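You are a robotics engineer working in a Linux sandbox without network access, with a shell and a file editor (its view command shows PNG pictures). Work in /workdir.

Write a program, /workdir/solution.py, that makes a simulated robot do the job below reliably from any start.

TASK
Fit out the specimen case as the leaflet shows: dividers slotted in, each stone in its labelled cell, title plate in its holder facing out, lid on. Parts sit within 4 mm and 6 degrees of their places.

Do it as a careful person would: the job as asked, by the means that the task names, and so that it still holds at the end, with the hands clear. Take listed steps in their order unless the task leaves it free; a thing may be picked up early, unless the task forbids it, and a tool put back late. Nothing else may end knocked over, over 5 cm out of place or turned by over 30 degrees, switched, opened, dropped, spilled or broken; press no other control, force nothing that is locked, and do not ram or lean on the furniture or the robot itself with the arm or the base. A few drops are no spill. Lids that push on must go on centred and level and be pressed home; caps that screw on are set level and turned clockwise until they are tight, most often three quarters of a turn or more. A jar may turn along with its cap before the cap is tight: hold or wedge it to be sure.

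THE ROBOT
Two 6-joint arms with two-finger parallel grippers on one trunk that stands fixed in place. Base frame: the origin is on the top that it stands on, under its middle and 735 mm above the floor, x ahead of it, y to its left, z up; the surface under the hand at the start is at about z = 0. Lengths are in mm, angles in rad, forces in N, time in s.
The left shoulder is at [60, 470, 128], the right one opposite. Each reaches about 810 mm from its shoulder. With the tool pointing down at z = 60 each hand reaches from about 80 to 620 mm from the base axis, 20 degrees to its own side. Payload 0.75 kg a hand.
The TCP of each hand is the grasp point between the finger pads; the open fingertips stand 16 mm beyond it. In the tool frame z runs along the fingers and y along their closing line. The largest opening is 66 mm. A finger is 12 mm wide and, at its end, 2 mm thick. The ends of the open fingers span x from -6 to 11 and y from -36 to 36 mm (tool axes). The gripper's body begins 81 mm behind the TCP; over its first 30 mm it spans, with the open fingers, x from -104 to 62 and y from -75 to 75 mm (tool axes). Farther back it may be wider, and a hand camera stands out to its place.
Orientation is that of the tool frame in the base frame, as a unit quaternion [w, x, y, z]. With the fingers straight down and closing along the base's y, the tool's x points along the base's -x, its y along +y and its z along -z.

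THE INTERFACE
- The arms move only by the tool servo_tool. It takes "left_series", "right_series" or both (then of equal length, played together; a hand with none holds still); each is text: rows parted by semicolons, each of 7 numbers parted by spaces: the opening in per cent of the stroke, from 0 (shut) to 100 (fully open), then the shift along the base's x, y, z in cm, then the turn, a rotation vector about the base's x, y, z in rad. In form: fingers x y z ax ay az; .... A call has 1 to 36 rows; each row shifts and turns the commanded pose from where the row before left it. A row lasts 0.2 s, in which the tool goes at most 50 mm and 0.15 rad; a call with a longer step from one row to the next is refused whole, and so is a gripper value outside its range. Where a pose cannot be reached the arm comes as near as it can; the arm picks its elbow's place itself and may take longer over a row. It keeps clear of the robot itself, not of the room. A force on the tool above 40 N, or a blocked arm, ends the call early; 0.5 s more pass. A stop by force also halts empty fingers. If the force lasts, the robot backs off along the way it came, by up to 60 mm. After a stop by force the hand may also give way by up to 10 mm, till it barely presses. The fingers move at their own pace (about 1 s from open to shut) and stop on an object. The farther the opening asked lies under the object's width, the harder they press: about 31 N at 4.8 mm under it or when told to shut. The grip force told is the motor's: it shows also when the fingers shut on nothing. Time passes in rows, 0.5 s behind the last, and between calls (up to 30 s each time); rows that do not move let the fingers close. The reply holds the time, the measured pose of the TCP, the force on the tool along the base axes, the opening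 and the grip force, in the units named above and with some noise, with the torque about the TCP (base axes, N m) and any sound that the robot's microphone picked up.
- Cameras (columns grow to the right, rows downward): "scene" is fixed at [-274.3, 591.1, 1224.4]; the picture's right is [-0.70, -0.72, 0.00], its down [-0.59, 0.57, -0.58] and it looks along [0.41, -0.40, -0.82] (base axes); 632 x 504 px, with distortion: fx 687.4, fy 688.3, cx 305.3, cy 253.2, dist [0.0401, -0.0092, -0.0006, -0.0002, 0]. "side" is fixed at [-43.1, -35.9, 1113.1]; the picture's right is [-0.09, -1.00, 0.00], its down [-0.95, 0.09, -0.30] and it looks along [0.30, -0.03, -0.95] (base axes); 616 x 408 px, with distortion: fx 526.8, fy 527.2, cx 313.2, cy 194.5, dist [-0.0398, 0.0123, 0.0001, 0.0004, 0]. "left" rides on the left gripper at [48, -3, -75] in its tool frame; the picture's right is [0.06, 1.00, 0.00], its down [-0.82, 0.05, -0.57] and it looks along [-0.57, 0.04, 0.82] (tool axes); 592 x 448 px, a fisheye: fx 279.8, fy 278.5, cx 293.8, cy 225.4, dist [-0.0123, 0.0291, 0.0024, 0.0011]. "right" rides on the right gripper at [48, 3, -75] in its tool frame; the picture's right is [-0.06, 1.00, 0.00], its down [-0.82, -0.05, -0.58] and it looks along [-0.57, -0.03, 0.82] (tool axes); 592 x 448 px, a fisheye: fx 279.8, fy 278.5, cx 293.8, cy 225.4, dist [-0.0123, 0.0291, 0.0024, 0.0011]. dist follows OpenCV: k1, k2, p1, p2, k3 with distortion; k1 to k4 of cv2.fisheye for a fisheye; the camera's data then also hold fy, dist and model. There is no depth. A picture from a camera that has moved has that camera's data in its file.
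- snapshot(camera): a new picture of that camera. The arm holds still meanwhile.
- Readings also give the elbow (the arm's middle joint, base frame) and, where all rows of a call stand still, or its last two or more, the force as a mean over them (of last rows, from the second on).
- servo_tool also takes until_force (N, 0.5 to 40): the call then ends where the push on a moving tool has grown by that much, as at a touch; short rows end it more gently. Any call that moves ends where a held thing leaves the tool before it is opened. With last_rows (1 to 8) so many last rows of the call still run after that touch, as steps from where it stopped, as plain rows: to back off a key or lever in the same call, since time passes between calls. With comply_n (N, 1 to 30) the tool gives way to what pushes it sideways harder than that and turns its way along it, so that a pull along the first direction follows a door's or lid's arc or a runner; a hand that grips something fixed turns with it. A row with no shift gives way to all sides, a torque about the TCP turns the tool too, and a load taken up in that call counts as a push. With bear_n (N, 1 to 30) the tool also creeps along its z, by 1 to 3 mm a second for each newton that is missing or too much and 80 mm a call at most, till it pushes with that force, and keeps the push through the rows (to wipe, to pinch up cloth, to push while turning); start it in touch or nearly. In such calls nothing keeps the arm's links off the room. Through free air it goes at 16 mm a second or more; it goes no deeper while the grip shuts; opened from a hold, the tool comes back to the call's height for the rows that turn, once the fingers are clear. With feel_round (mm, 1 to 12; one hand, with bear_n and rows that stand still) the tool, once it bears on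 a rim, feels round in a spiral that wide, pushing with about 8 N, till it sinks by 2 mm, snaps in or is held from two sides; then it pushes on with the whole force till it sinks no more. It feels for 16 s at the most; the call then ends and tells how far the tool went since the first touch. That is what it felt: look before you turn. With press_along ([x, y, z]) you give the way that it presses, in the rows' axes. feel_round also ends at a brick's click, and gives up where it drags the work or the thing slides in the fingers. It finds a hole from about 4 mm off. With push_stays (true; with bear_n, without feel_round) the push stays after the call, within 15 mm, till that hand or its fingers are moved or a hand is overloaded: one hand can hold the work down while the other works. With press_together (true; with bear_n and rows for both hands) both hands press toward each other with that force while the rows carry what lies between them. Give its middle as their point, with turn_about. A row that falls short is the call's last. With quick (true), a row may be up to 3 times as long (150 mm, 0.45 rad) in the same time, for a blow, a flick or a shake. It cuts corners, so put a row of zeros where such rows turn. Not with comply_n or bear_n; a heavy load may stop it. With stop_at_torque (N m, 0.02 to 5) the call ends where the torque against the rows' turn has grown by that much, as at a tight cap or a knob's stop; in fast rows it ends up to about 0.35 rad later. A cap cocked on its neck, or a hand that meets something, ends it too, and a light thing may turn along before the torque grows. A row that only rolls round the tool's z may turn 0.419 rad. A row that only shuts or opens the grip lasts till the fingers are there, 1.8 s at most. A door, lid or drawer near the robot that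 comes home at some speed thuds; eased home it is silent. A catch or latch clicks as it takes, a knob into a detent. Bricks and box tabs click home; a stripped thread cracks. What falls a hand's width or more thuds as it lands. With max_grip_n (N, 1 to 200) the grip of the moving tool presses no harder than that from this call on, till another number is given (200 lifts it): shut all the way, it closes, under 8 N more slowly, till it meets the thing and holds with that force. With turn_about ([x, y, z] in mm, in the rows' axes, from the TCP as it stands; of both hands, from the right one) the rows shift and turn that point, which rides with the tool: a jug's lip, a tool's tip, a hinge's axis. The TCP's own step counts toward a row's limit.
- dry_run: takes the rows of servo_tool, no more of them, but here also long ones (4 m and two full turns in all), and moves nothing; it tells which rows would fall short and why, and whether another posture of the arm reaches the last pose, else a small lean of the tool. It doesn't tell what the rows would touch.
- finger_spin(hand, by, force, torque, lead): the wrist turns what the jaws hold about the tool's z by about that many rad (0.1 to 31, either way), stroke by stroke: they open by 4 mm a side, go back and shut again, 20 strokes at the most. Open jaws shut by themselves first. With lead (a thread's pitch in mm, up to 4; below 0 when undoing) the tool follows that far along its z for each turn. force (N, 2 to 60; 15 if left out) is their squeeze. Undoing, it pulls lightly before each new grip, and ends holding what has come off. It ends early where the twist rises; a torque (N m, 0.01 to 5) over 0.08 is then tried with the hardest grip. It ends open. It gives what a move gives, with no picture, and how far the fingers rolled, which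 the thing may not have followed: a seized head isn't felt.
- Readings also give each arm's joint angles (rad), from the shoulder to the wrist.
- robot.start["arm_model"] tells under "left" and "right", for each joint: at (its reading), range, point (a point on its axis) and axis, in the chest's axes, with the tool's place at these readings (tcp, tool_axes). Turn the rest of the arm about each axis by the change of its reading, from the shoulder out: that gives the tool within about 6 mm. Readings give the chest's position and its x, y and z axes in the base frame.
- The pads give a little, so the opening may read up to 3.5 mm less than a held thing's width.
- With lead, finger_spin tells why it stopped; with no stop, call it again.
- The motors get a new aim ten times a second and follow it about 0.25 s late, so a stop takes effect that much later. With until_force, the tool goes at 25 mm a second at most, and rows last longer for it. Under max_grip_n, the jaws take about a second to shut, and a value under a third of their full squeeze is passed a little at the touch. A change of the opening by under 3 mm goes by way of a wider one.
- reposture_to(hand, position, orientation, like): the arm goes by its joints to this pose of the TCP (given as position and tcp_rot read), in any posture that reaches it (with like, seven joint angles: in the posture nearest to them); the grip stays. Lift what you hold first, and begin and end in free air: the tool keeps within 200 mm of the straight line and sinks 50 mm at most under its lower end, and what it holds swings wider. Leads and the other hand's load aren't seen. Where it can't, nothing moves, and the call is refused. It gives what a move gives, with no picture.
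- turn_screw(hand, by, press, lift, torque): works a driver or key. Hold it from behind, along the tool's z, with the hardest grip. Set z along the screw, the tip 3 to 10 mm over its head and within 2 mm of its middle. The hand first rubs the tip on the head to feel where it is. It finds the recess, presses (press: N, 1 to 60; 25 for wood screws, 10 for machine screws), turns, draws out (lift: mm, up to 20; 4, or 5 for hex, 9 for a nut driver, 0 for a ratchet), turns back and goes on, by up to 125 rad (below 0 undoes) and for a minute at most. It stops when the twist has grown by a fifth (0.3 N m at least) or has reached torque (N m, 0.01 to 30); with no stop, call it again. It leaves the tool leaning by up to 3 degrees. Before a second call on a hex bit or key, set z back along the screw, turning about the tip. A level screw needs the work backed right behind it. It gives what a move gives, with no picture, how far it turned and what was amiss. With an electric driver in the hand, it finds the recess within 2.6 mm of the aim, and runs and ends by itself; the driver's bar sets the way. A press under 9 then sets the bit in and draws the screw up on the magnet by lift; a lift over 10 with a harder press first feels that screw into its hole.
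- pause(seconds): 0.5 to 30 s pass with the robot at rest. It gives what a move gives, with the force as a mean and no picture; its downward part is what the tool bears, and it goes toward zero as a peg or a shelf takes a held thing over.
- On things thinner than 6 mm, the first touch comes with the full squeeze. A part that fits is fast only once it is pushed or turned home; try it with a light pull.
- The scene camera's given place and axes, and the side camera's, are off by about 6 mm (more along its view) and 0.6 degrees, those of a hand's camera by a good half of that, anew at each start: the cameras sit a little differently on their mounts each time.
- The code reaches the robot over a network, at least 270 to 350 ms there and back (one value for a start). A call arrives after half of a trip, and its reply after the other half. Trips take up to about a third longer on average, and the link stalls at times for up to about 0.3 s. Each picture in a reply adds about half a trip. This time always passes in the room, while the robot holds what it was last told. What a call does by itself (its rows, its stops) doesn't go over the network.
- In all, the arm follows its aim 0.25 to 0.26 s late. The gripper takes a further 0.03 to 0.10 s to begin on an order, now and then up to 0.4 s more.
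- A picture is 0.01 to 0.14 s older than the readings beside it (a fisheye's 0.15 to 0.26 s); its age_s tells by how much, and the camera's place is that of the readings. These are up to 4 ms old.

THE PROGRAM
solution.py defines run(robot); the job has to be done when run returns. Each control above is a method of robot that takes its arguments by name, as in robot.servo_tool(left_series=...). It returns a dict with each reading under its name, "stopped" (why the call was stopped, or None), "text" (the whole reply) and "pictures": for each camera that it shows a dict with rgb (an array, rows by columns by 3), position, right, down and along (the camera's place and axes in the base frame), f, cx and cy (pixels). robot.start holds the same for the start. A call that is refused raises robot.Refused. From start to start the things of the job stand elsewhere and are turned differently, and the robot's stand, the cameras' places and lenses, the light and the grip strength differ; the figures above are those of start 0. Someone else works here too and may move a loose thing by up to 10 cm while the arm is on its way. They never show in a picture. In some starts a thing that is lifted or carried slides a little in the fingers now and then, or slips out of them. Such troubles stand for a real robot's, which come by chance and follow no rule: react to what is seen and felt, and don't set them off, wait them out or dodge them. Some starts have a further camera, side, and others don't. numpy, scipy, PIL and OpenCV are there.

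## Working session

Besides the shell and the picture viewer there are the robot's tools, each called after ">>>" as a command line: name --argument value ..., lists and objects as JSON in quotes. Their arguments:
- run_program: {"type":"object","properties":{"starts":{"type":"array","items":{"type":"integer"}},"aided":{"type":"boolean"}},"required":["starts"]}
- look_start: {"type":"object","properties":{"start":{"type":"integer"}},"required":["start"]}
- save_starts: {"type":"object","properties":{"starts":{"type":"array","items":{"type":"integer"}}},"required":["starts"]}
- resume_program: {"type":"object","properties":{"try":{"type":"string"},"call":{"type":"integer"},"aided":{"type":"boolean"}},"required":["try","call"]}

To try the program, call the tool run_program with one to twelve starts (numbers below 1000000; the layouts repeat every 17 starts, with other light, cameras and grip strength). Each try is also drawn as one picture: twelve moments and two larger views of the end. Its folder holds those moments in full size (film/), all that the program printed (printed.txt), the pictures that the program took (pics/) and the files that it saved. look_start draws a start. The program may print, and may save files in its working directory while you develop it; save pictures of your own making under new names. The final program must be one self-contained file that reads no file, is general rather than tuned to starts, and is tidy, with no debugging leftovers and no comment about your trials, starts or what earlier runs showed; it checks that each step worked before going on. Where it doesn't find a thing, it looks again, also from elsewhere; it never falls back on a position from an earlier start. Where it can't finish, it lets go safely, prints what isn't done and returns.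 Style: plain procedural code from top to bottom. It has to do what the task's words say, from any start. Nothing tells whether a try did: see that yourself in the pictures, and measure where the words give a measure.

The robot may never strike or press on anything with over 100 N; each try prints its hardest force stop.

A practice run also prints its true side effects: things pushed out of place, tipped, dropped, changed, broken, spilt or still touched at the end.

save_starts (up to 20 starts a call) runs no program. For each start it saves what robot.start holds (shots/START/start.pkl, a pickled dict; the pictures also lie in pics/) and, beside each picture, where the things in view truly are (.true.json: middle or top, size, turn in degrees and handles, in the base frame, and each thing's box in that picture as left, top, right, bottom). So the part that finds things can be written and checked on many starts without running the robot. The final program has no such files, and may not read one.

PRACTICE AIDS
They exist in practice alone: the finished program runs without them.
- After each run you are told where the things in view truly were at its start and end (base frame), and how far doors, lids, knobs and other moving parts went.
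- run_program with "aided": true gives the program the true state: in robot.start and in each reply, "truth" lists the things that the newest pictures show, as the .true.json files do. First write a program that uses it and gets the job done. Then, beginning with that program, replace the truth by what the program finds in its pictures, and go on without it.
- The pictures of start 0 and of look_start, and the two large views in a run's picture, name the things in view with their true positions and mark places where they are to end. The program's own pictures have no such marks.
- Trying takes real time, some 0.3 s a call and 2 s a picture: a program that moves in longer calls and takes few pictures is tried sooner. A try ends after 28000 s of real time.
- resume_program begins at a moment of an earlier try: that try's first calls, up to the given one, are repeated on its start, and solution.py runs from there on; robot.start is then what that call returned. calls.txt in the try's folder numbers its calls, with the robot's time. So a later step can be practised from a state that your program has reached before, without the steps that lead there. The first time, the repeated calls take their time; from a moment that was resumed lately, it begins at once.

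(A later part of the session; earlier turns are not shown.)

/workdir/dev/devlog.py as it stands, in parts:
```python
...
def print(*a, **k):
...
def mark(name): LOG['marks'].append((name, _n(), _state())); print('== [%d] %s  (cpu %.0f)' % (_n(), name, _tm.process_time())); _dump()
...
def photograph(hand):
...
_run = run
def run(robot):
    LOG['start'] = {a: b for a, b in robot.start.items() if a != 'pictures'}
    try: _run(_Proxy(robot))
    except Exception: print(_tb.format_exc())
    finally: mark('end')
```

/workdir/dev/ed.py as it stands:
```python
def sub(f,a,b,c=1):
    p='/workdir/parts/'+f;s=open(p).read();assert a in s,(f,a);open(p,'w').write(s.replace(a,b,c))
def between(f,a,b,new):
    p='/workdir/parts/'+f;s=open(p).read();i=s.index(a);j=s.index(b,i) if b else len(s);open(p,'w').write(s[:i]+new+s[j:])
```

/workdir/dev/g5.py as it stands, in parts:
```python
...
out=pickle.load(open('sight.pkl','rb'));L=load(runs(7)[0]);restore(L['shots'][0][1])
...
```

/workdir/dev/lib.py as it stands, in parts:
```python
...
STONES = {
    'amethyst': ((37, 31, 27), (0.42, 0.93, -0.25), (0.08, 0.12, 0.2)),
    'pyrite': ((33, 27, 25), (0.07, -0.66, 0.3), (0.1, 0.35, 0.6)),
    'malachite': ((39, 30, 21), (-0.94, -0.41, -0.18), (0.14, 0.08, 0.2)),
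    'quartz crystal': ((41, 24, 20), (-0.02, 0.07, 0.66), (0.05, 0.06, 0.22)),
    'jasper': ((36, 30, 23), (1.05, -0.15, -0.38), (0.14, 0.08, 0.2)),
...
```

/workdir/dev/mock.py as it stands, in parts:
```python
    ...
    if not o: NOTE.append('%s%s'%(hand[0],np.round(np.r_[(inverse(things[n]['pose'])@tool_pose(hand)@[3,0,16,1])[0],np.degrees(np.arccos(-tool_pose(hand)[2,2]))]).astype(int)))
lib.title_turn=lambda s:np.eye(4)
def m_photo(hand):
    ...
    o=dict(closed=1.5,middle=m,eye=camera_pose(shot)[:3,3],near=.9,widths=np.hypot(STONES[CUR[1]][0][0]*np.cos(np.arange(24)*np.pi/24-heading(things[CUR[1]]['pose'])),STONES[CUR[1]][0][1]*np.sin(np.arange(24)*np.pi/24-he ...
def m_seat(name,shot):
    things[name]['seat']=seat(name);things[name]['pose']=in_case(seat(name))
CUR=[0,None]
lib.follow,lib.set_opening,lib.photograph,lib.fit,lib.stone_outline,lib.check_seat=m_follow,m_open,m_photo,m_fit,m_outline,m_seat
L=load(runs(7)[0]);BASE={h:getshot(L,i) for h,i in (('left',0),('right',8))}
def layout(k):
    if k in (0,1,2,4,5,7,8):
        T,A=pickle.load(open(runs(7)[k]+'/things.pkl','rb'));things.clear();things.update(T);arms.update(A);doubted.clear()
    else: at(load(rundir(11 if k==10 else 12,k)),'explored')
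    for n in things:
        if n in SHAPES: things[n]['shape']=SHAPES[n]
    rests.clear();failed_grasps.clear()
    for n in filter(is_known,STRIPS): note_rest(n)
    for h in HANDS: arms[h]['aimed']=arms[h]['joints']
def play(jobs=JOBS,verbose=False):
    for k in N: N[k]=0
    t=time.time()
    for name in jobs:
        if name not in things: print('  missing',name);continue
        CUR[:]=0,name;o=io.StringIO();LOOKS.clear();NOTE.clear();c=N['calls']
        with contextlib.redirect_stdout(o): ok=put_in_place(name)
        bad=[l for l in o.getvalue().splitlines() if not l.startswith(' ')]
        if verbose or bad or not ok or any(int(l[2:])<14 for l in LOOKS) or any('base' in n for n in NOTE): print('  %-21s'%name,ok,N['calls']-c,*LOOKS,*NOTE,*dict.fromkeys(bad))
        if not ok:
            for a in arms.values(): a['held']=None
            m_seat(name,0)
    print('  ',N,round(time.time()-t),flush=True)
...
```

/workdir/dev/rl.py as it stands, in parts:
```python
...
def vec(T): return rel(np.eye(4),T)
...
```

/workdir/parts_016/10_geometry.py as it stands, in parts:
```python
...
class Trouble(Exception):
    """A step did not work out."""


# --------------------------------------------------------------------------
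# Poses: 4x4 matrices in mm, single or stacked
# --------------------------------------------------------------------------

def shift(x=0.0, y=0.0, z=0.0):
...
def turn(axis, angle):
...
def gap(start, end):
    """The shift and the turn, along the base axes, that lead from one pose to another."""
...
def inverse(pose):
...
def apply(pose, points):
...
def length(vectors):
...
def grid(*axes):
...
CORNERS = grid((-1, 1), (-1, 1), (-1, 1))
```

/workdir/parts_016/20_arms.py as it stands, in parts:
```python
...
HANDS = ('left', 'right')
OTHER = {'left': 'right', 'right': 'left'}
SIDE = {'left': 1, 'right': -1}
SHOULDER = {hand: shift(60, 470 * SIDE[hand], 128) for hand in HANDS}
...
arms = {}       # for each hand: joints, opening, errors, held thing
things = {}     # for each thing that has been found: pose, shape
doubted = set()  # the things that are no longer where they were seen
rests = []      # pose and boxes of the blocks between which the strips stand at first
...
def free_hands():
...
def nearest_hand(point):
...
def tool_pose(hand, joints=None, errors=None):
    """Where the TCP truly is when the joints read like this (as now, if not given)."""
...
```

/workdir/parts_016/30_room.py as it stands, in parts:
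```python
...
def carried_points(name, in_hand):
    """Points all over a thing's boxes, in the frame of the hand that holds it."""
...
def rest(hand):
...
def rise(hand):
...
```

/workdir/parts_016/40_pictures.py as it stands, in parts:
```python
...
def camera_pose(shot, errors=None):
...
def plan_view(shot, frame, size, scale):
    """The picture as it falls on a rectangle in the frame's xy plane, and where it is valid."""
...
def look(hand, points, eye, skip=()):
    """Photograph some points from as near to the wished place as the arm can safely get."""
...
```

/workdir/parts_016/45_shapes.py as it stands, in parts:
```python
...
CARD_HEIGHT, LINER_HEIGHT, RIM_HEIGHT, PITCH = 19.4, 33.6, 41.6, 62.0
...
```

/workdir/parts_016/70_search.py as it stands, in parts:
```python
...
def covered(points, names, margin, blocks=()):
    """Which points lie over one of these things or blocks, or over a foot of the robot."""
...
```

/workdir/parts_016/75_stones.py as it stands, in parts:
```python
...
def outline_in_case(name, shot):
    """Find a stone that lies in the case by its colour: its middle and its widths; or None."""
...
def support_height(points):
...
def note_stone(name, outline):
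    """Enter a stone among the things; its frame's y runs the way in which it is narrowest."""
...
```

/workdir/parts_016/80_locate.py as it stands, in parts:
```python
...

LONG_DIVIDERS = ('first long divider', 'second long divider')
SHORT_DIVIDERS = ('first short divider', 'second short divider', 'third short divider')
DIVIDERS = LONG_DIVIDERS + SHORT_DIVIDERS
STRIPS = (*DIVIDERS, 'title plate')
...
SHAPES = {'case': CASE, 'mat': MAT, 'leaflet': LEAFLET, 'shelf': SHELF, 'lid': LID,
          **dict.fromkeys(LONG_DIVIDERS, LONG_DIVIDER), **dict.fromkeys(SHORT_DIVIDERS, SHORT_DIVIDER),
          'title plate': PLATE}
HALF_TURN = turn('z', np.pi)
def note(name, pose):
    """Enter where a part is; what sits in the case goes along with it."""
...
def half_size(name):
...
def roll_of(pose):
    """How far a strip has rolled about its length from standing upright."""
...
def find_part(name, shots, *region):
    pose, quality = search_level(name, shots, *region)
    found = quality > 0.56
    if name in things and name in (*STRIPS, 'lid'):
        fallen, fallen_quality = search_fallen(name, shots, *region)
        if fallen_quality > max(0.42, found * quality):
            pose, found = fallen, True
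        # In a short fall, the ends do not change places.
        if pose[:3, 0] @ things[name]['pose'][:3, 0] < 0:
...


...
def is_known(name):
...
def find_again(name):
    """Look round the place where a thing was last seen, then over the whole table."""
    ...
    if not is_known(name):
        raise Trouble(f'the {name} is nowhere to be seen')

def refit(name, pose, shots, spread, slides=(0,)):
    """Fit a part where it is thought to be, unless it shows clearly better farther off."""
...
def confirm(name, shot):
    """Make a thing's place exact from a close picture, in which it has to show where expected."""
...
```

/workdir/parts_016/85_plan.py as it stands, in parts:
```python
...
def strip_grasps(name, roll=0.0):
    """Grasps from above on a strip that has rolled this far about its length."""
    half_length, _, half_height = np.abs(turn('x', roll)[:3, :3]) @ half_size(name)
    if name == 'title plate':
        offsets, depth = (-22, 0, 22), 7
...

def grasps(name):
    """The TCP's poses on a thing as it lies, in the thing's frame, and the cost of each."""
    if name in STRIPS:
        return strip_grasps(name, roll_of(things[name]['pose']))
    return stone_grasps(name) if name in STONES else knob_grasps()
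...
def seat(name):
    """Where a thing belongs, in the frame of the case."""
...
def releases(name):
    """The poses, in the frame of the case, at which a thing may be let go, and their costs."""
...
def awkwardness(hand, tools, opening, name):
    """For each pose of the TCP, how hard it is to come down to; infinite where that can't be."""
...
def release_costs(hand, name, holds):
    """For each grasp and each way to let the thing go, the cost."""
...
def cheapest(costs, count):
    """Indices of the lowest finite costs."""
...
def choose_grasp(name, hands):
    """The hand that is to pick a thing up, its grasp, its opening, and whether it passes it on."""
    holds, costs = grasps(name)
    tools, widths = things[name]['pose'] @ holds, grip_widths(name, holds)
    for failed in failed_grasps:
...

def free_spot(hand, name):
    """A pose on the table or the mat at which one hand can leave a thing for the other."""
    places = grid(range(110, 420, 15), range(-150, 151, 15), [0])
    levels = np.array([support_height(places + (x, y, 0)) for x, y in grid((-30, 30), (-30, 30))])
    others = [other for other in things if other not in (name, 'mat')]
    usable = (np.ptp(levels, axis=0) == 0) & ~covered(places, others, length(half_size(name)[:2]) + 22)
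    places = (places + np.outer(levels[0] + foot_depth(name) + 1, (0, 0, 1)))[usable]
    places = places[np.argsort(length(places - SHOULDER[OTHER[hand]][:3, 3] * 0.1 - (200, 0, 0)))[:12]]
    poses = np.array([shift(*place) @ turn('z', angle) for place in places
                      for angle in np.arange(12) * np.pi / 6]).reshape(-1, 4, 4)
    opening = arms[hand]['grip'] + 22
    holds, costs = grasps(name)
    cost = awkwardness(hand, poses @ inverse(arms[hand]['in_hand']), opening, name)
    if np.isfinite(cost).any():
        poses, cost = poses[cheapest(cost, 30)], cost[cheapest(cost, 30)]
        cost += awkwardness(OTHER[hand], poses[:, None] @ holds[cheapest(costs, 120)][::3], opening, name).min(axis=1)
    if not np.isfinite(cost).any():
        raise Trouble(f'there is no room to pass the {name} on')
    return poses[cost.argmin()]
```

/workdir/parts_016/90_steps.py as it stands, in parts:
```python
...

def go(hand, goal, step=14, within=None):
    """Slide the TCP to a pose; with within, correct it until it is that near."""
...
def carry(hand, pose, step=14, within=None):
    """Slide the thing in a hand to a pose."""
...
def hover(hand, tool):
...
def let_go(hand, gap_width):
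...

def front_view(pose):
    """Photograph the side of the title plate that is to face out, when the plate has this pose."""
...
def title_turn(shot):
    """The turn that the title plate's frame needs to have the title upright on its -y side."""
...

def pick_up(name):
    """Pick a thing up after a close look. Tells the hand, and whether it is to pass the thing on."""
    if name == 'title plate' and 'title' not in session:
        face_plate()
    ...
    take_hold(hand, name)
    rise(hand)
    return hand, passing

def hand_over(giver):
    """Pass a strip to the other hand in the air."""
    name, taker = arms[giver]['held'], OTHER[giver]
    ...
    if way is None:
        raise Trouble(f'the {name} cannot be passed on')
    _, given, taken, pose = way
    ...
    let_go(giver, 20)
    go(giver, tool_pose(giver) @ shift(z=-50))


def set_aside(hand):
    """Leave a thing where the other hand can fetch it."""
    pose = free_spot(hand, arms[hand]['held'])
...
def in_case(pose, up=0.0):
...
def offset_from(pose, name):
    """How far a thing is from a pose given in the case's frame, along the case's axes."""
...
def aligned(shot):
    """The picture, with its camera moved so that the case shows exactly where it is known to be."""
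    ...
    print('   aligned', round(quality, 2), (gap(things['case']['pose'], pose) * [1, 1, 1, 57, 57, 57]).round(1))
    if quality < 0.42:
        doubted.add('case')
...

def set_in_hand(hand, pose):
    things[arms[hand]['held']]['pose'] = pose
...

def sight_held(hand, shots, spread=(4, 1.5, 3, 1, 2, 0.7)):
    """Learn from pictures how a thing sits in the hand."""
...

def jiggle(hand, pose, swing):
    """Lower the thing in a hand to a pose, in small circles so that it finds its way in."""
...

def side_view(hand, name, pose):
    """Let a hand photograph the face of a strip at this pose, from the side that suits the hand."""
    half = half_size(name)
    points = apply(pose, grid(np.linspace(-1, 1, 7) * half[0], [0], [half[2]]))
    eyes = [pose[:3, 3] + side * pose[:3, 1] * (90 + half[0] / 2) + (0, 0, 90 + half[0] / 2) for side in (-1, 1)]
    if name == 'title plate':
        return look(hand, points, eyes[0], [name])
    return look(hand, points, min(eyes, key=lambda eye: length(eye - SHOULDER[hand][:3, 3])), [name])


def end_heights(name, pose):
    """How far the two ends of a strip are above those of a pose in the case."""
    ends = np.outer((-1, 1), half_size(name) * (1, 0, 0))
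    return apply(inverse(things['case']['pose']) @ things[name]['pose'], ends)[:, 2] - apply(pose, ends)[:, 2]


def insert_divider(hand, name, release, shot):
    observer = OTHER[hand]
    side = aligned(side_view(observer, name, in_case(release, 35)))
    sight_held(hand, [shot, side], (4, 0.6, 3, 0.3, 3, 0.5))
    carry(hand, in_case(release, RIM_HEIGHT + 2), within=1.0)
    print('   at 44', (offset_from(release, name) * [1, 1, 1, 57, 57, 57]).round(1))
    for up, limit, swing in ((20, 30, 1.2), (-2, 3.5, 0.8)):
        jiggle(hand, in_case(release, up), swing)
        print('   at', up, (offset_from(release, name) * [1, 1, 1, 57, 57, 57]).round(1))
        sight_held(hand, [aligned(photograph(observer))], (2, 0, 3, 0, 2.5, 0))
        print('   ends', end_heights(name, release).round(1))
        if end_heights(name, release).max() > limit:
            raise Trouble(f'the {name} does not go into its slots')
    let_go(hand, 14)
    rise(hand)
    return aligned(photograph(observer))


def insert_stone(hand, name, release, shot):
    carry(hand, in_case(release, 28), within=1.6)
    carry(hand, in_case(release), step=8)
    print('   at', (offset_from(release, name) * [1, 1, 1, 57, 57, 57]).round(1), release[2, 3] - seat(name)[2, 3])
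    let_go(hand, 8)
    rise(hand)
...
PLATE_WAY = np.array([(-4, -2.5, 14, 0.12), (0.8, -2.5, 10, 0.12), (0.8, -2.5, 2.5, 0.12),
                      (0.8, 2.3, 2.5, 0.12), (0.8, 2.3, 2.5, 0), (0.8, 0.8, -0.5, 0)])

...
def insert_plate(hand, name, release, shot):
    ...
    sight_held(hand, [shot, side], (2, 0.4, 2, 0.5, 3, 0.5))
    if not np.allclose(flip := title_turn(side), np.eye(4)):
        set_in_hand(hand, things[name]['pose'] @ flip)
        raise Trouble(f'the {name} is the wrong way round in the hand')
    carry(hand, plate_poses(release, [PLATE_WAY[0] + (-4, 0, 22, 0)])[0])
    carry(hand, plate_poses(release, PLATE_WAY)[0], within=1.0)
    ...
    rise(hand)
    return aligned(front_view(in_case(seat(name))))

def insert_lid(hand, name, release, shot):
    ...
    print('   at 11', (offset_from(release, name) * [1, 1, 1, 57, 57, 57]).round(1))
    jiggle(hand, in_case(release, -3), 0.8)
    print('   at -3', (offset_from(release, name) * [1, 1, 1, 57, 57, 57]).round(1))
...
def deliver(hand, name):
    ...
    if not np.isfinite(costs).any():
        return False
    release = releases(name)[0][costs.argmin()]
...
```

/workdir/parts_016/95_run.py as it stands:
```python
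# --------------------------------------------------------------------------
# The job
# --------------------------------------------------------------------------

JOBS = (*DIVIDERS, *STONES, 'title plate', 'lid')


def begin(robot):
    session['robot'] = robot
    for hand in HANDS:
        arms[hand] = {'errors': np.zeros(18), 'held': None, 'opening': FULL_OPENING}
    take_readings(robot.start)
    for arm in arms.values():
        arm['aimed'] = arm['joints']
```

```bash
cd /workdir/dev; cat > e20.py <<'EOF'
from ed import *
# ---- locate
sub('80_locate.py','''    if name in things and name in (*STRIPS, 'lid'):
        fallen, fallen_quality''','''    if name in things and name in (*STRIPS, 'lid'):
        # The edges of the case are easily taken for those of a part beside it.
        found &= covered(apply(pose, SHAPES[name]['edges'][:, :3]), ['case'], 20).mean() < 0.5
        fallen, fallen_quality''')

# ---- plan
sub('85_plan.py','''def grasps(name):
    """The TCP's poses on a thing as it lies, in the thing's frame, and the cost of each."""
    if name in STRIPS:
        return strip_grasps(name, roll_of(things[name]['pose']))''','''def grasps(name, pose):
    """The TCP's poses on a thing that lies like this, in the thing's frame, and their costs."""
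    if name in STRIPS:
        return strip_grasps(name, roll_of(pose))''')
sub('85_plan.py','''    holds, costs = grasps(name)
    tools, widths''','''    holds, costs = grasps(name, things[name]['pose'])
    tools, widths''')
between('85_plan.py','def free_spot(',None,'''def free_spot(hand, name):
    """A pose on the table or the mat at which a hand can leave a thing, best for the other hand."""
    hold, opening = inverse(arms[hand]['in_hand']), arms[hand]['grip'] + 22
    lie = min(turn('x', np.arange(4) * np.pi / 2), key=lambda lie: (lie @ hold)[2, 2])
    x, y, bearing = grid(range(110, 500, 15), range(-300, 301, 15), np.arange(12) * np.pi / 6).T
    poses = np.array([shift(*place) for place in zip(x, y)]) @ turn('z', bearing) @ lie
    outline = half_size(name) * grid(np.linspace(-1, 1, 7), (-1, 1), (-1, 1))
    points = outline @ poses[:, :3, :3].transpose(0, 2, 1) + poses[:, None, :3, 3]
    levels = support_height(points)
    taken = covered(points, set(things) - {name, 'mat'}, 26, rests).any(axis=1)
    poses[:, 2, 3] = levels[:, 0] - apply(lie, carried_points(name, np.eye(4)))[:, 2].min()
    distance = np.hypot(x - 200, y + 45 * SIDE[hand])
    poses = poses[cheapest(np.where(taken | (np.ptp(levels, axis=1) > 0), np.inf, distance), 200)]
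    poses = np.vstack([shift(z=drop) @ poses for drop in (1, 6)])
    cost = awkwardness(hand, poses @ hold, opening, name) + poses[:, 2, 3] / 3
    if not len(usable := cheapest(cost, 30)):
        raise Trouble(f'there is no room to put the {name} down')
    holds, costs = grasps(name, lie)
    fetching = awkwardness(OTHER[hand], poses[usable, None] @ holds[cheapest(costs, 120)][::3],
                           opening, name)
    return poses[usable[np.argmin(cost[usable] + fetching.min(axis=1).clip(max=30))]]


''')

# ---- steps
between('90_steps.py','def front_view(','def pick_up(','''def side_view(hand, name, pose):
    """Let a hand photograph a strip at this pose: the title, or the face that suits the hand."""
    half = half_size(name)
    points = apply(pose, half * grid(np.linspace(-1, 1, 7), [0], (0, 1)))
    eyes = pose[:3, 3] + (np.outer((-1, 1), pose[:3, 1]) + (0, 0, 1)) * (90 + half[0] / 2)
    side = 0 if name == 'title plate' else length(eyes - SHOULDER[hand][:3, 3]).argmin()
    return look(hand, points, eyes[side], [name])


def title_ink():
    """Look at the title plate's -y side, and tell how much print it bears."""
    plate = things['title plate']
    shot = side_view(nearest_hand(plate['pose'][:3, 3]), 'title plate', plate['pose'])
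    confirm('title plate', shot)
    face = plate['pose'] @ shift(y=-1.5) @ turn('x', np.pi / 2)
    image = np.log(plan_view(shot, face, (58, 18), 0.5)[0].sum(axis=2) + 20)
    image = cv2.GaussianBlur(image, (0, 0), 1)
    ink = cv2.morphologyEx(image, cv2.MORPH_BLACKHAT, np.ones((17, 17)))
    print('   title', np.median(ink[11:26].max(axis=0)).round(2))
    return np.median(ink[11:26].max(axis=0))


def face_plate():
    """Learn which side of the title plate bears the title, and turn its frame's -y that way."""
    plate = things['title plate']
    flip = HALF_TURN if plate['pose'][2, 2] > 0.9 else turn('x', np.pi)
    if plate['pose'][:3, 1] @ (plate['pose'][:3, 3] - (0, 0, 1000)) < 0:
        plate['pose'] = plate['pose'] @ flip
    ink = title_ink()
    if ink < 0.15:
        plate['pose'], needed = plate['pose'] @ flip, BLANK_INK
        if plate['pose'][2, 1] < 0.7:
            with contextlib.suppress(Trouble):
                needed = title_ink()
        if ink > needed:
            plate['pose'] = plate['pose'] @ flip


''')
sub('90_steps.py','''def go(hand, goal''','''BLANK_INK = 0.09    # the most print that the back of the title plate seems to bear


def go(hand, goal''')
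sub('90_steps.py','''    if name == 'title plate' and 'title' not in session:''','''    if name == 'title plate':''')
sub('90_steps.py','''def set_aside(hand):
    """Leave a thing where the other hand can fetch it."""''','''def set_aside(hand):
    """Leave a thing on the table, if possible where the other hand can fetch it."""''')
between('90_steps.py','def sight_held(','def jiggle(','''def sight_held(hand, shots, spread=(4, 1.5, 3, 1, 2, 0.7), slides=(0,)):
    """Learn from pictures how a thing sits in the hand."""
    name = arms[hand]['held']
    pose, quality = refit(name, things[name]['pose'], shots, spread, slides)
    print('   held by', hand, 'seen by', [shot['hand'] for shot in shots], round(quality, 2), (gap(np.eye(4), inverse(things[name]['pose']) @ pose) * [1, 1, 1, 57, 57, 57]).round(1))
    if quality < 0.4:
        raise Trouble(f'the {name} is not seen well in the hand')
    things[name]['pose'], arms[hand]['in_hand'] = pose, inverse(tool_pose(hand)) @ pose


''')
between('90_steps.py','def set_in_hand(','def sight_held(','')
s=open('/workdir/parts/90_steps.py').read()
i=s.index('def side_view(hand, name, pose):\n    """Let a hand photograph the face');j=s.index('def end_heights(')
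open('/workdir/parts/90_steps.py','w').write(s[:i]+s[j:])
sub('90_steps.py','if quality < 0.42:','if quality < 0.38:')
sub('90_steps.py','''(4, 0.6, 3, 0.3, 3, 0.5))''','''(4, 0.6, 3, 0.3, 3, 0.5), slides=range(-60, 61, 30))''')
sub('90_steps.py','''    rise(hand)
    return aligned(photograph(observer))''','''    rise(hand)
    return photograph(observer)''')
sub('90_steps.py','''    rise(hand)
    return aligned(photograph(hand))''','''    rise(hand)
    return photograph(hand)''')
sub('90_steps.py','(0.8, 0.8, -0.5, 0)','(0.8, 0.8, -2, 0)')
sub('90_steps.py','''    if not np.allclose(flip := title_turn(side), np.eye(4)):
        set_in_hand(hand, things[name]['pose'] @ flip)
        raise Trouble(f'the {name} is the wrong way round in the hand')
''','')
sub('90_steps.py','''    return aligned(front_view(in_case(seat(name))))''','''    return seat_view(name)''')
between('90_steps.py','''    jiggle(hand, in_case(release, -3), 0.8)''',None,'''    for swing in (1, 2.5, 4):
        jiggle(hand, in_case(release, -3), swing)
        print('   at -3', (offset_from(release, name) * [1, 1, 1, 57, 57, 57]).round(1))
        if offset_from(release, name)[2] < 2:
            let_go(hand, 20)
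            go(hand, shift(z=50) @ tool_pose(hand))
            return seat_view(name)
    raise Trouble('the lid does not go in between the walls')


def seat_view(name):
    """Photograph a thing's place in the case."""
    pose, half = in_case(seat(name)), half_size(name)
    hand = nearest_hand(pose[:3, 3])
    if name in STRIPS:
        return side_view(hand, name, pose)
    eye = pose[:3, 3] + (-30, 0, 150 + half.max() / 2)
    return look(hand, apply(pose, half * CORNERS), eye, [name])


def nearest_seat(name):
    """A thing's place in the case, with the thing turned the way round that it is."""
    return min(seat(name), seat(name) @ HALF_TURN,
               key=lambda place: length(offset_from(place, name)[3:]))


def sight_seat(name, shot):
    """Learn from a picture how a thing lies that ought to be in its place."""
    shot = aligned(shot)
    doubted.add(name)
    if name not in STONES:
        spread = 1.5, 1.5, 3, 1.5, 250 / half_size(name)[0], 0.7
        pose, quality = refit(name, in_case(nearest_seat(name)), [shot], spread)
        print('   seat quality', round(quality, 2))
        if quality > 0.45:
            note(name, pose)
    elif outline := outline_in_case(name, shot):
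        note_stone(name, outline)


def take_seat(name):
    """Count a thing as done if it has been seen in its place. Tells whether it has."""
    place, corners = nearest_seat(name), half_size(name) * CORNERS
    off = length(offset_from(place, name)[:3])
    askew = length(apply(things[name]['pose'], corners) - apply(in_case(place), corners)).max()
    if off < 100: print('   seat', is_known(name), round(off, 1), round(askew, 1), (offset_from(place, name) * [1, 1, 1, 57, 57, 57]).round(1))
    if is_known(name) and (off < 24 if name in STONES else off < 3.5 and askew < 5.5):
        things[name].update(seat=place, pose=in_case(place))
    return 'seat' in things[name]


def deliver(hand, name):
    """Bring the thing in a hand to its place. Tells whether that hand could reach it."""
    hold = inverse(arms[hand]['in_hand'])
    costs = release_costs(hand, name, hold[None])[0]
    if not np.isfinite(costs).any():
        return False
    release = releases(name)[0][costs.argmin()]
    hover(hand, in_case(release) @ hold)
    shot = photograph(hand)
    confirm('case', shot)
    insert = (insert_stone if name in STONES else insert_divider if name in DIVIDERS
              else insert_lid if name == 'lid' else insert_plate)
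    sight_seat(name, insert(hand, name, release, shot))
    if not take_seat(name):
        raise Trouble(f'the {name} is not seen in its place')
    return True


def advance(name):
    """Do the next thing that it takes to get a thing into its place."""
    if not is_known('case'):
        find_again('case')
    hand, passing = next((hand for hand in HANDS if arms[hand]['held'] == name), None), False
    if hand is None:
        if name in things and length(offset_from(seat(name), name)[:3]) < 25:
            sight_seat(name, seat_view(name))
        if not is_known(name):
            find_again(name)
        if take_seat(name):
            return
        hand, passing = pick_up(name)
    if (passing or not deliver(hand, name)) and not (name in STRIPS and hand_over(hand)):
        set_aside(hand)


def put_down(hand):
    """Get rid of a thing that cannot be brought to its place: on a free spot, or where it is."""
    with contextlib.suppress(Trouble):
        rise(hand)
        set_aside(hand)
    if name := arms[hand]['held']:
        points = carried_points(name, things[name]['pose'])
        below = support_height(points) + (RIM_HEIGHT * covered(points, ['case'], 0))
        with contextlib.suppress(Trouble):
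            go(hand, shift(z=(below - points[:, 2]).max()) @ tool_pose(hand), step=6)
        with contextlib.suppress(Trouble):
            let_go(hand, 16)
        doubted.add(name)


def put_in_place(name):
    """Try to get a thing into its place, and end with empty hands. Tells whether it is there."""
    for _ in range(8):
        if 'seat' in things.get(name, {}):
            break
        try:
            for hand in HANDS:
                rise(hand)
            advance(name)
        except Trouble as trouble:
            print(f'{name}: {trouble}')
            if isinstance(trouble, Lost):
                break
    for hand in set(HANDS) - set(free_hands()):
        put_down(hand)
    return 'seat' in things.get(name, {})


''')
sub('90_steps.py','''    """Pass a strip to the other hand in the air."""''','''    """Pass a strip to the other hand in the air. Tells whether there was a way to do so."""''')
sub('90_steps.py','''        raise Trouble(f'the {name} cannot be passed on')''','''        return False''')
sub('90_steps.py','''    go(giver, tool_pose(giver) @ shift(z=-50))
''','''    go(giver, tool_pose(giver) @ shift(z=-50))
    return True
''')
sub('10_geometry.py','''    """A step did not work out."""
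''','''    """A step did not work out."""


class Lost(Trouble):
    """A thing was not found although the whole table has been searched."""
''')
sub('80_locate.py',"raise Trouble(f'the {name} is nowhere","raise Lost(f'the {name} is nowhere")
between('95_run.py','JOBS = ','def begin','''STEPS = (DIVIDERS, STONES, ['title plate'], ['lid'])


''')
open('/workdir/parts/95_run.py','a').write('''def run(robot):
    begin(robot)
    undone = [name for step in STEPS for name in step]
    try:
        explore()
        for step in STEPS:
            # What has failed gets a second turn, once the others are out of the way.
            for name in [*step, *step]:
                if name in undone and put_in_place(name):
                    undone.remove(name)
    except Trouble as trouble:
        print(f'The job cannot be begun: {trouble}')
    for hand in (*HANDS, *HANDS):
        with contextlib.suppress(Trouble):
            rise(hand)
            rest(hand)
    print('Not in place: ' + ', '.join(undone) if undone else 'The case is fitted out and closed.')
''')
EOF
python e20.py; cat > x3.py <<'EOF'
_explore, _put = explore, put_in_place
def explore():
    _explore(); mark('explored')
def put_in_place(name):
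    ok = _put(name); mark(name)
    return ok
EOF
python build.py x3.py devlog.py; tail -30 ../parts/95_run.py; python -c "import lib"
```

```text
STEPS = (DIVIDERS, STONES, ['title plate'], ['lid'])


def begin(robot):
    session['robot'] = robot
    for hand in HANDS:
        arms[hand] = {'errors': np.zeros(18), 'held': None, 'opening': FULL_OPENING}
    take_readings(robot.start)
    for arm in arms.values():
        arm['aimed'] = arm['joints']


def run(robot):
    begin(robot)
    undone = [name for step in STEPS for name in step]
    try:
        explore()
        for step in STEPS:
            # What has failed gets a second turn, once the others are out of the way.
            for name in [*step, *step]:
                if name in undone and put_in_place(name):
                    undone.remove(name)
    except Trouble as trouble:
        print(f'The job cannot be begun: {trouble}')
    for hand in (*HANDS, *HANDS):
        with contextlib.suppress(Trouble):
            rise(hand)
            rest(hand)
    print('Not in place: ' + ', '.join(undone) if undone else 'The case is fitted out and closed.')
```

```bash
cd /workdir/dev; cat > e21.py <<'EOF'
from ed import *
between('90_steps.py','def set_aside(','# -----','''def drop_of(name):
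    """The shift that brings a thing down on to the table, the mat or the rim of the case."""
    points = carried_points(name, things[name]['pose'])
    below = support_height(points) + RIM_HEIGHT * covered(points, ['case'], 0)
    return shift(z=(below - points[:, 2]).max())


def set_aside(hand):
    """Leave a thing on the table, if possible where the other hand can fetch it."""
    name = arms[hand]['held']
    pose = free_spot(hand, name)
    hover(hand, pose @ inverse(arms[hand]['in_hand']))
    carry(hand, pose)
    let_go(hand, 16)
    things[name]['pose'] = drop_of(name) @ things[name]['pose']
    rise(hand)


''')
sub('90_steps.py','''        points = carried_points(name, things[name]['pose'])
        below = support_height(points) + (RIM_HEIGHT * covered(points, ['case'], 0))
        with contextlib.suppress(Trouble):
            go(hand, shift(z=(below - points[:, 2]).max()) @ tool_pose(hand), step=6)
''','''        with contextlib.suppress(Trouble):
            go(hand, drop_of(name) @ tool_pose(hand), step=6)
''')
s=open('mock.py').read()
s=s.replace("lib.title_turn=lambda s:np.eye(4)","""def m_ink():
    p=things['title plate']['pose'];s=side_view(nearest_hand(p[:3,3]),'title plate',p);NOTE.append('eye%s'%apply(inverse(p),camera_pose(s)[:3,3]).round());return .2
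lib.title_ink=m_ink
JOBS=[n for s in STEPS for n in s]""")
s=s.replace("""def m_seat(name,shot):
    things[name]['seat']=seat(name);things[name]['pose']=in_case(seat(name))""","""def m_seat(name,shot):
    things[name]['pose']=in_case(seat(name))
    if shot and name in ('lid','title plate'): NOTE.append('eye%s'%apply(inverse(things[name]['pose']),camera_pose(shot)[:3,3]).round())""")
s=s.replace("lib.check_seat","lib.sight_seat").replace("m_seat(name,0)","m_seat(name,0);things[name]['seat']=seat(name)")
s=s.replace("if verbose or bad","if verbose or name in ('lid','title plate') or bad")
s=s.replace("    rests.clear()","    if 'shelf' not in things: note('shelf', things['mat']['pose'] @ turn('z', np.pi * (things['mat']['pose'][0, 0] < 0)))\n    rests.clear()")
open('mock.py','w').write(s)
EOF
python e21.py; python build.py x3.py devlog.py; export OMP_NUM_THREADS=1; (timeout 550 python mock.py 0 2 4 6 8 10 12 14 16 > /tmp/m1.txt 2>&1 &) ; timeout 550 python mock.py 1 3 5 7 9 11 13 15 > /tmp/m2.txt 2>&1; sleep 20; cat /tmp/m1.txt /tmp/m2.txt
```

```text
/workdir/dev/mock.py:13: RuntimeWarning: invalid value encountered in arccos
  if not o: NOTE.append('%s%s'%(hand[0],np.round(np.r_[(inverse(things[n]['pose'])@tool_pose(hand)@[3,0,16,1])[0],np.degrees(np.arccos(-tool_pose(hand)[2,2]))]).astype(int)))
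/workdir/dev/mock.py:13: RuntimeWarning: invalid value encountered in cast
  if not o: NOTE.append('%s%s'%(hand[0],np.round(np.r_[(inverse(things[n]['pose'])@tool_pose(hand)@[3,0,16,1])[0],np.degrees(np.arccos(-tool_pose(hand)[2,2]))]).astype(int)))
layout 0
  missing sulphur
  title plate           True 15 P:27 C:61 C:110 P:19 P:19 C:40 C:26 C:99 P:17 P:17 eye[  -1. -104.   98.] r[0 0] eye[-24. -84. 115.]
  lid                   True 12 L:87 C:69 L:45 L:45 l[ 2 15] eye[-38.  -1. 203.]
   {'calls': 197, 'rows': 2305, 'pics': 75} 10
layout 2
  title plate           True 14 P:28 C:61 C:105 P:19 P:19 C:36 C:33 C:93 P:18 P:18 eye[ -2. -92. 115.] l[0 0] eye[-25. -90. 123.]
  lid                   True 10 L:81 C:50 L:42 L:42 l[0 0] eye[  0.   2. 217.]
   {'calls': 226, 'rows': 2569, 'pics': 80} 13
layout 4
  title plate           True 14 P:28 C:70 C:113 P:22 P:22 C:44 C:39 C:101 P:19 P:19 eye[  -4. -101.  124.] l[0 0] eye[-27. -96. 122.]
  lid                   True 10 L:88 C:57 L:54 L:54 l[0 0] eye[ -3.  -2. 220.]
   {'calls': 233, 'rows': 2630, 'pics': 81} 15
layout 6
  title plate           True 15 P:27 C:60 C:79 P:19 P:19 C:46 C:37 C:76 P:17 P:17 eye[ -3. -74. 134.] r[0 0] eye[  5. -95. 119.]
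  lid                   True 11 L:67 C:42 L:27 L:27 l[0 0] eye[ -4.  35. 208.]
   {'calls': 221, 'rows': 2521, 'pics': 79} 13
layout 8
  missing rose quartz
  title plate           True 13 P:28 C:63 C:119 P:20 P:20 C:45 C:34 C:99 P:19 P:19 eye[   0. -110.  103.] r[0 0] eye[ 25. -90. 120.]
  lid                   True 12 L:66 C:36 L:28 L:28 l[ 1 24] eye[-38.   1. 211.]
   {'calls': 192, 'rows': 2221, 'pics': 74} 10
layout 10
  title plate           True 14 P:27 C:61 C:114 P:22 P:22 C:40 C:38 C:102 P:20 P:20 eye[  -0. -102.  128.] l[0 0] eye[-25. -90. 117.]
  lid                   True 10 L:87 C:58 L:49 L:49 l[0 0] eye[ -1.  -1. 212.]
   {'calls': 233, 'rows': 2658, 'pics': 81} 15
layout 12
  amethyst              True 18 C:97 base 13 r[ 0 24] base 15 l[                   0 -9223372036854775808]
  pyrite                True 11 C:78 base 11 r[ 0 36] base 13
  title plate           True 14 P:27 C:68 C:110 P:21 P:21 C:40 C:39 C:100 P:18 P:18 eye[  1. -92. 123.] l[0 0] eye[-24. -94. 121.]
  lid                   True 10 L:81 C:59 L:44 L:44 l[0 0] eye[ -1.  -2. 217.]
   {'calls': 239, 'rows': 2680, 'pics': 82} 16
layout 14
  title plate           True 15 P:28 C:62 C:112 P:24 P:24 C:40 C:37 C:102 P:22 P:22 eye[  0. -97. 121.] l[0 0] eye[-26. -93. 121.]
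  lid                   True 10 L:66 C:58 L:39 L:39 l[0 1] eye[ -2.  -1. 217.]
   {'calls': 244, 'rows': 2828, 'pics': 82} 17
layout 16
  title plate           True 15 P:28 C:62 C:122 P:21 P:21 C:37 C:33 C:105 P:19 P:19 eye[   2. -102.  123.] l[0 0] eye[-24. -91. 120.]
  lid                   True 10 L:76 C:55 L:35 L:35 l[0 0] eye[ -1.   1. 215.]
   {'calls': 221, 'rows': 2531, 'pics': 80} 14
layout 1
  second short divider  True 12 D:36 C:89 C:156 D:25 D:36 D:36 D:25 D:19 D:13 C:145 D:38 D:38 C:148 D:29 D:29 r[ 0 30]
  title plate           True 15 P:27 C:52 C:115 P:18 P:18 C:36 C:32 C:105 P:16 P:16 eye[  2. -98. 123.] l[0 0] eye[ 27. -89. 123.]
  lid                   True 10 L:65 C:49 L:33 L:33 l[0 0] eye[  4.   2. 216.]
   {'calls': 244, 'rows': 2768, 'pics': 82} 18
layout 3
  title plate           True 14 P:27 C:48 C:88 P:18 P:18 C:33 C:30 C:86 P:12 P:12 eye[   1. -117.  107.] r[22  0] eye[  8. -98. 126.]
  lid                   True 12 L:86 C:59 L:42 L:42 l[ 3 24] eye[ -1.  39. 219.]
   {'calls': 200, 'rows': 2372, 'pics': 77} 10
layout 5
  title plate           True 14 P:27 C:60 C:108 P:19 P:19 C:38 C:35 C:99 P:17 P:17 eye[  0. -95. 119.] l[0 0] eye[-22. -90. 119.]
  lid                   True 10 L:80 C:50 L:39 L:39 l[0 2] eye[  2.  -0. 213.]
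   {'calls': 231, 'rows': 2631, 'pics': 81} 16
/workdir/dev/mock.py:13: RuntimeWarning: invalid value encountered in arccos
  if not o: NOTE.append('%s%s'%(hand[0],np.round(np.r_[(inverse(things[n]['pose'])@tool_pose(hand)@[3,0,16,1])[0],np.degrees(np.arccos(-tool_pose(hand)[2,2]))]).astype(int)))
/workdir/dev/mock.py:13: RuntimeWarning: invalid value encountered in cast
  if not o: NOTE.append('%s%s'%(hand[0],np.round(np.r_[(inverse(things[n]['pose'])@tool_pose(hand)@[3,0,16,1])[0],np.degrees(np.arccos(-tool_pose(hand)[2,2]))]).astype(int)))
layout 7
  first short divider   True 19 D:65 D:37 D:37 C:148 C:117 D:23 D:40 D:30 D:23 D:14 D:13 C:114 D:51 D:51 C:114 D:41 D:41 r[23 30] l[-62   0]
  title plate           True 15 P:28 C:60 C:108 P:20 P:20 C:43 C:38 C:98 P:17 P:17 eye[  1. -92. 119.] l[0 0] eye[ 26. -91. 117.]
  lid                   True 10 L:79 C:60 L:39 L:39 l[0 1] eye[-33. -21. 209.]
   {'calls': 243, 'rows': 2794, 'pics': 82} 16
layout 9
  title plate           True 14 P:29 C:68 C:123 P:23 P:23 C:45 C:43 C:105 P:20 P:20 eye[  2. -99. 120.] l[0 0] eye[-28. -97. 124.]
  lid                   True 10 L:86 C:57 L:54 L:54 l[0 0] eye[ -3.  -1. 223.]
   {'calls': 224, 'rows': 2510, 'pics': 80} 13
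layout 11
  title plate           True 15 P:28 C:62 C:116 P:21 P:21 C:37 C:33 C:105 P:20 P:20 eye[  1. -99. 117.] l[0 0] eye[-25. -90. 120.]
  lid                   True 10 L:84 C:56 L:45 L:45 l[0 0] eye[ -1.   1. 215.]
   {'calls': 242, 'rows': 2715, 'pics': 82} 16
layout 13
  title plate           True 14 P:27 C:57 C:103 P:19 P:19 C:36 C:31 C:91 P:18 P:18 eye[ -2. -93. 121.] l[0 0] eye[-23. -87. 119.]
  lid                   True 10 L:79 C:46 L:40 L:40 l[0 0] eye[  1.   2. 212.]
   {'calls': 254, 'rows': 2883, 'pics': 83} 17
layout 15
  title plate           True 13 P:29 C:63 C:102 P:19 P:19 C:53 C:39 C:90 P:17 P:17 eye[   3. -118.  103.] r[0 0] eye[ 29. -95. 122.]
  lid                   True 12 L:66 C:28 L:29 L:29 l[ 1 24] eye[-35.   3. 217.]
   {'calls': 197, 'rows': 2193, 'pics': 77} 10
```

```bash
cd /workdir/dev; cat > m3.py <<'EOF'
from mock import *
for k in (0,3,9,12):
  for name in ('first long divider','second short divider','title plate','lid','jasper'):
    layout(k);CUR[:]=0,name;o=io.StringIO();t=time.time()
    with contextlib.redirect_stdout(o):
        hand,_=pick_up(name)
        try: set_aside(hand);r='ok'
        except Trouble as e: r=str(e);put_down(hand)
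    print(k,name,hand,r,vec(things[name]['pose']).round(),round(time.time()-t,1))
EOF
OMP_NUM_THREADS=1 python m3.py 2>&1 | grep -v Warn
```

```text
0 first long divider left ok [125. 180.  13.  -0.  -0. -90.] 0.9
0 second short divider right ok [155.  90.  13.   0.  -0.  60.] 0.9
0 title plate right ok [155.  60.  16.  -0.   0. -30.] 0.9
0 lid left the left arm has no free way [469. 376.  19.   0.   1.  81.] 1.7
0 jasper right ok [ 185.  105.   12.   -0.   -0. -120.] 1.1
3 first long divider left ok [110. 105.  13.  -0.  -0. -90.] 0.9
3 second short divider right ok [125.  15.  13.  -0.  -0. 120.] 1.0
3 title plate right ok [170. -45.  16.   0.   0. -60.] 1.2
3 lid left there is no room to put the lid down [436. 245.  17.   0.   0.   0.] 1.6
3 jasper right ok [185. -30.  12.   0.  -0. 120.] 1.5
9 first long divider left ok [110. 105.  13.   0.   0. -90.] 0.9
9 second short divider right ok [110. 105.  13.  -0.  -0. -30.] 0.9
9 title plate left ok [ 140.  -60.   16.   -0.   -0. -120.] 1.0
9 lid left there is no room to put the lid down [439. 341.  17.   0.  -0.  -0.] 1.6
9 jasper right ok [125. -30.  12.  -0.  -0. -30.] 1.0
12 first long divider left ok [125.  60.  13.  -0.  -0. -90.] 0.9
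12 second short divider right ok [125.  60.  13.  -0.  -0. -30.] 0.9
12 title plate left ok [ 155.  -15.   16.   -0.   -0. -120.] 1.0
12 lid left the left arm has no free way [531. 383.  17.   0.  -0.  82.] 1.7
12 jasper right ok [185.  15.  11.  -0.   0. 150.] 1.0
```

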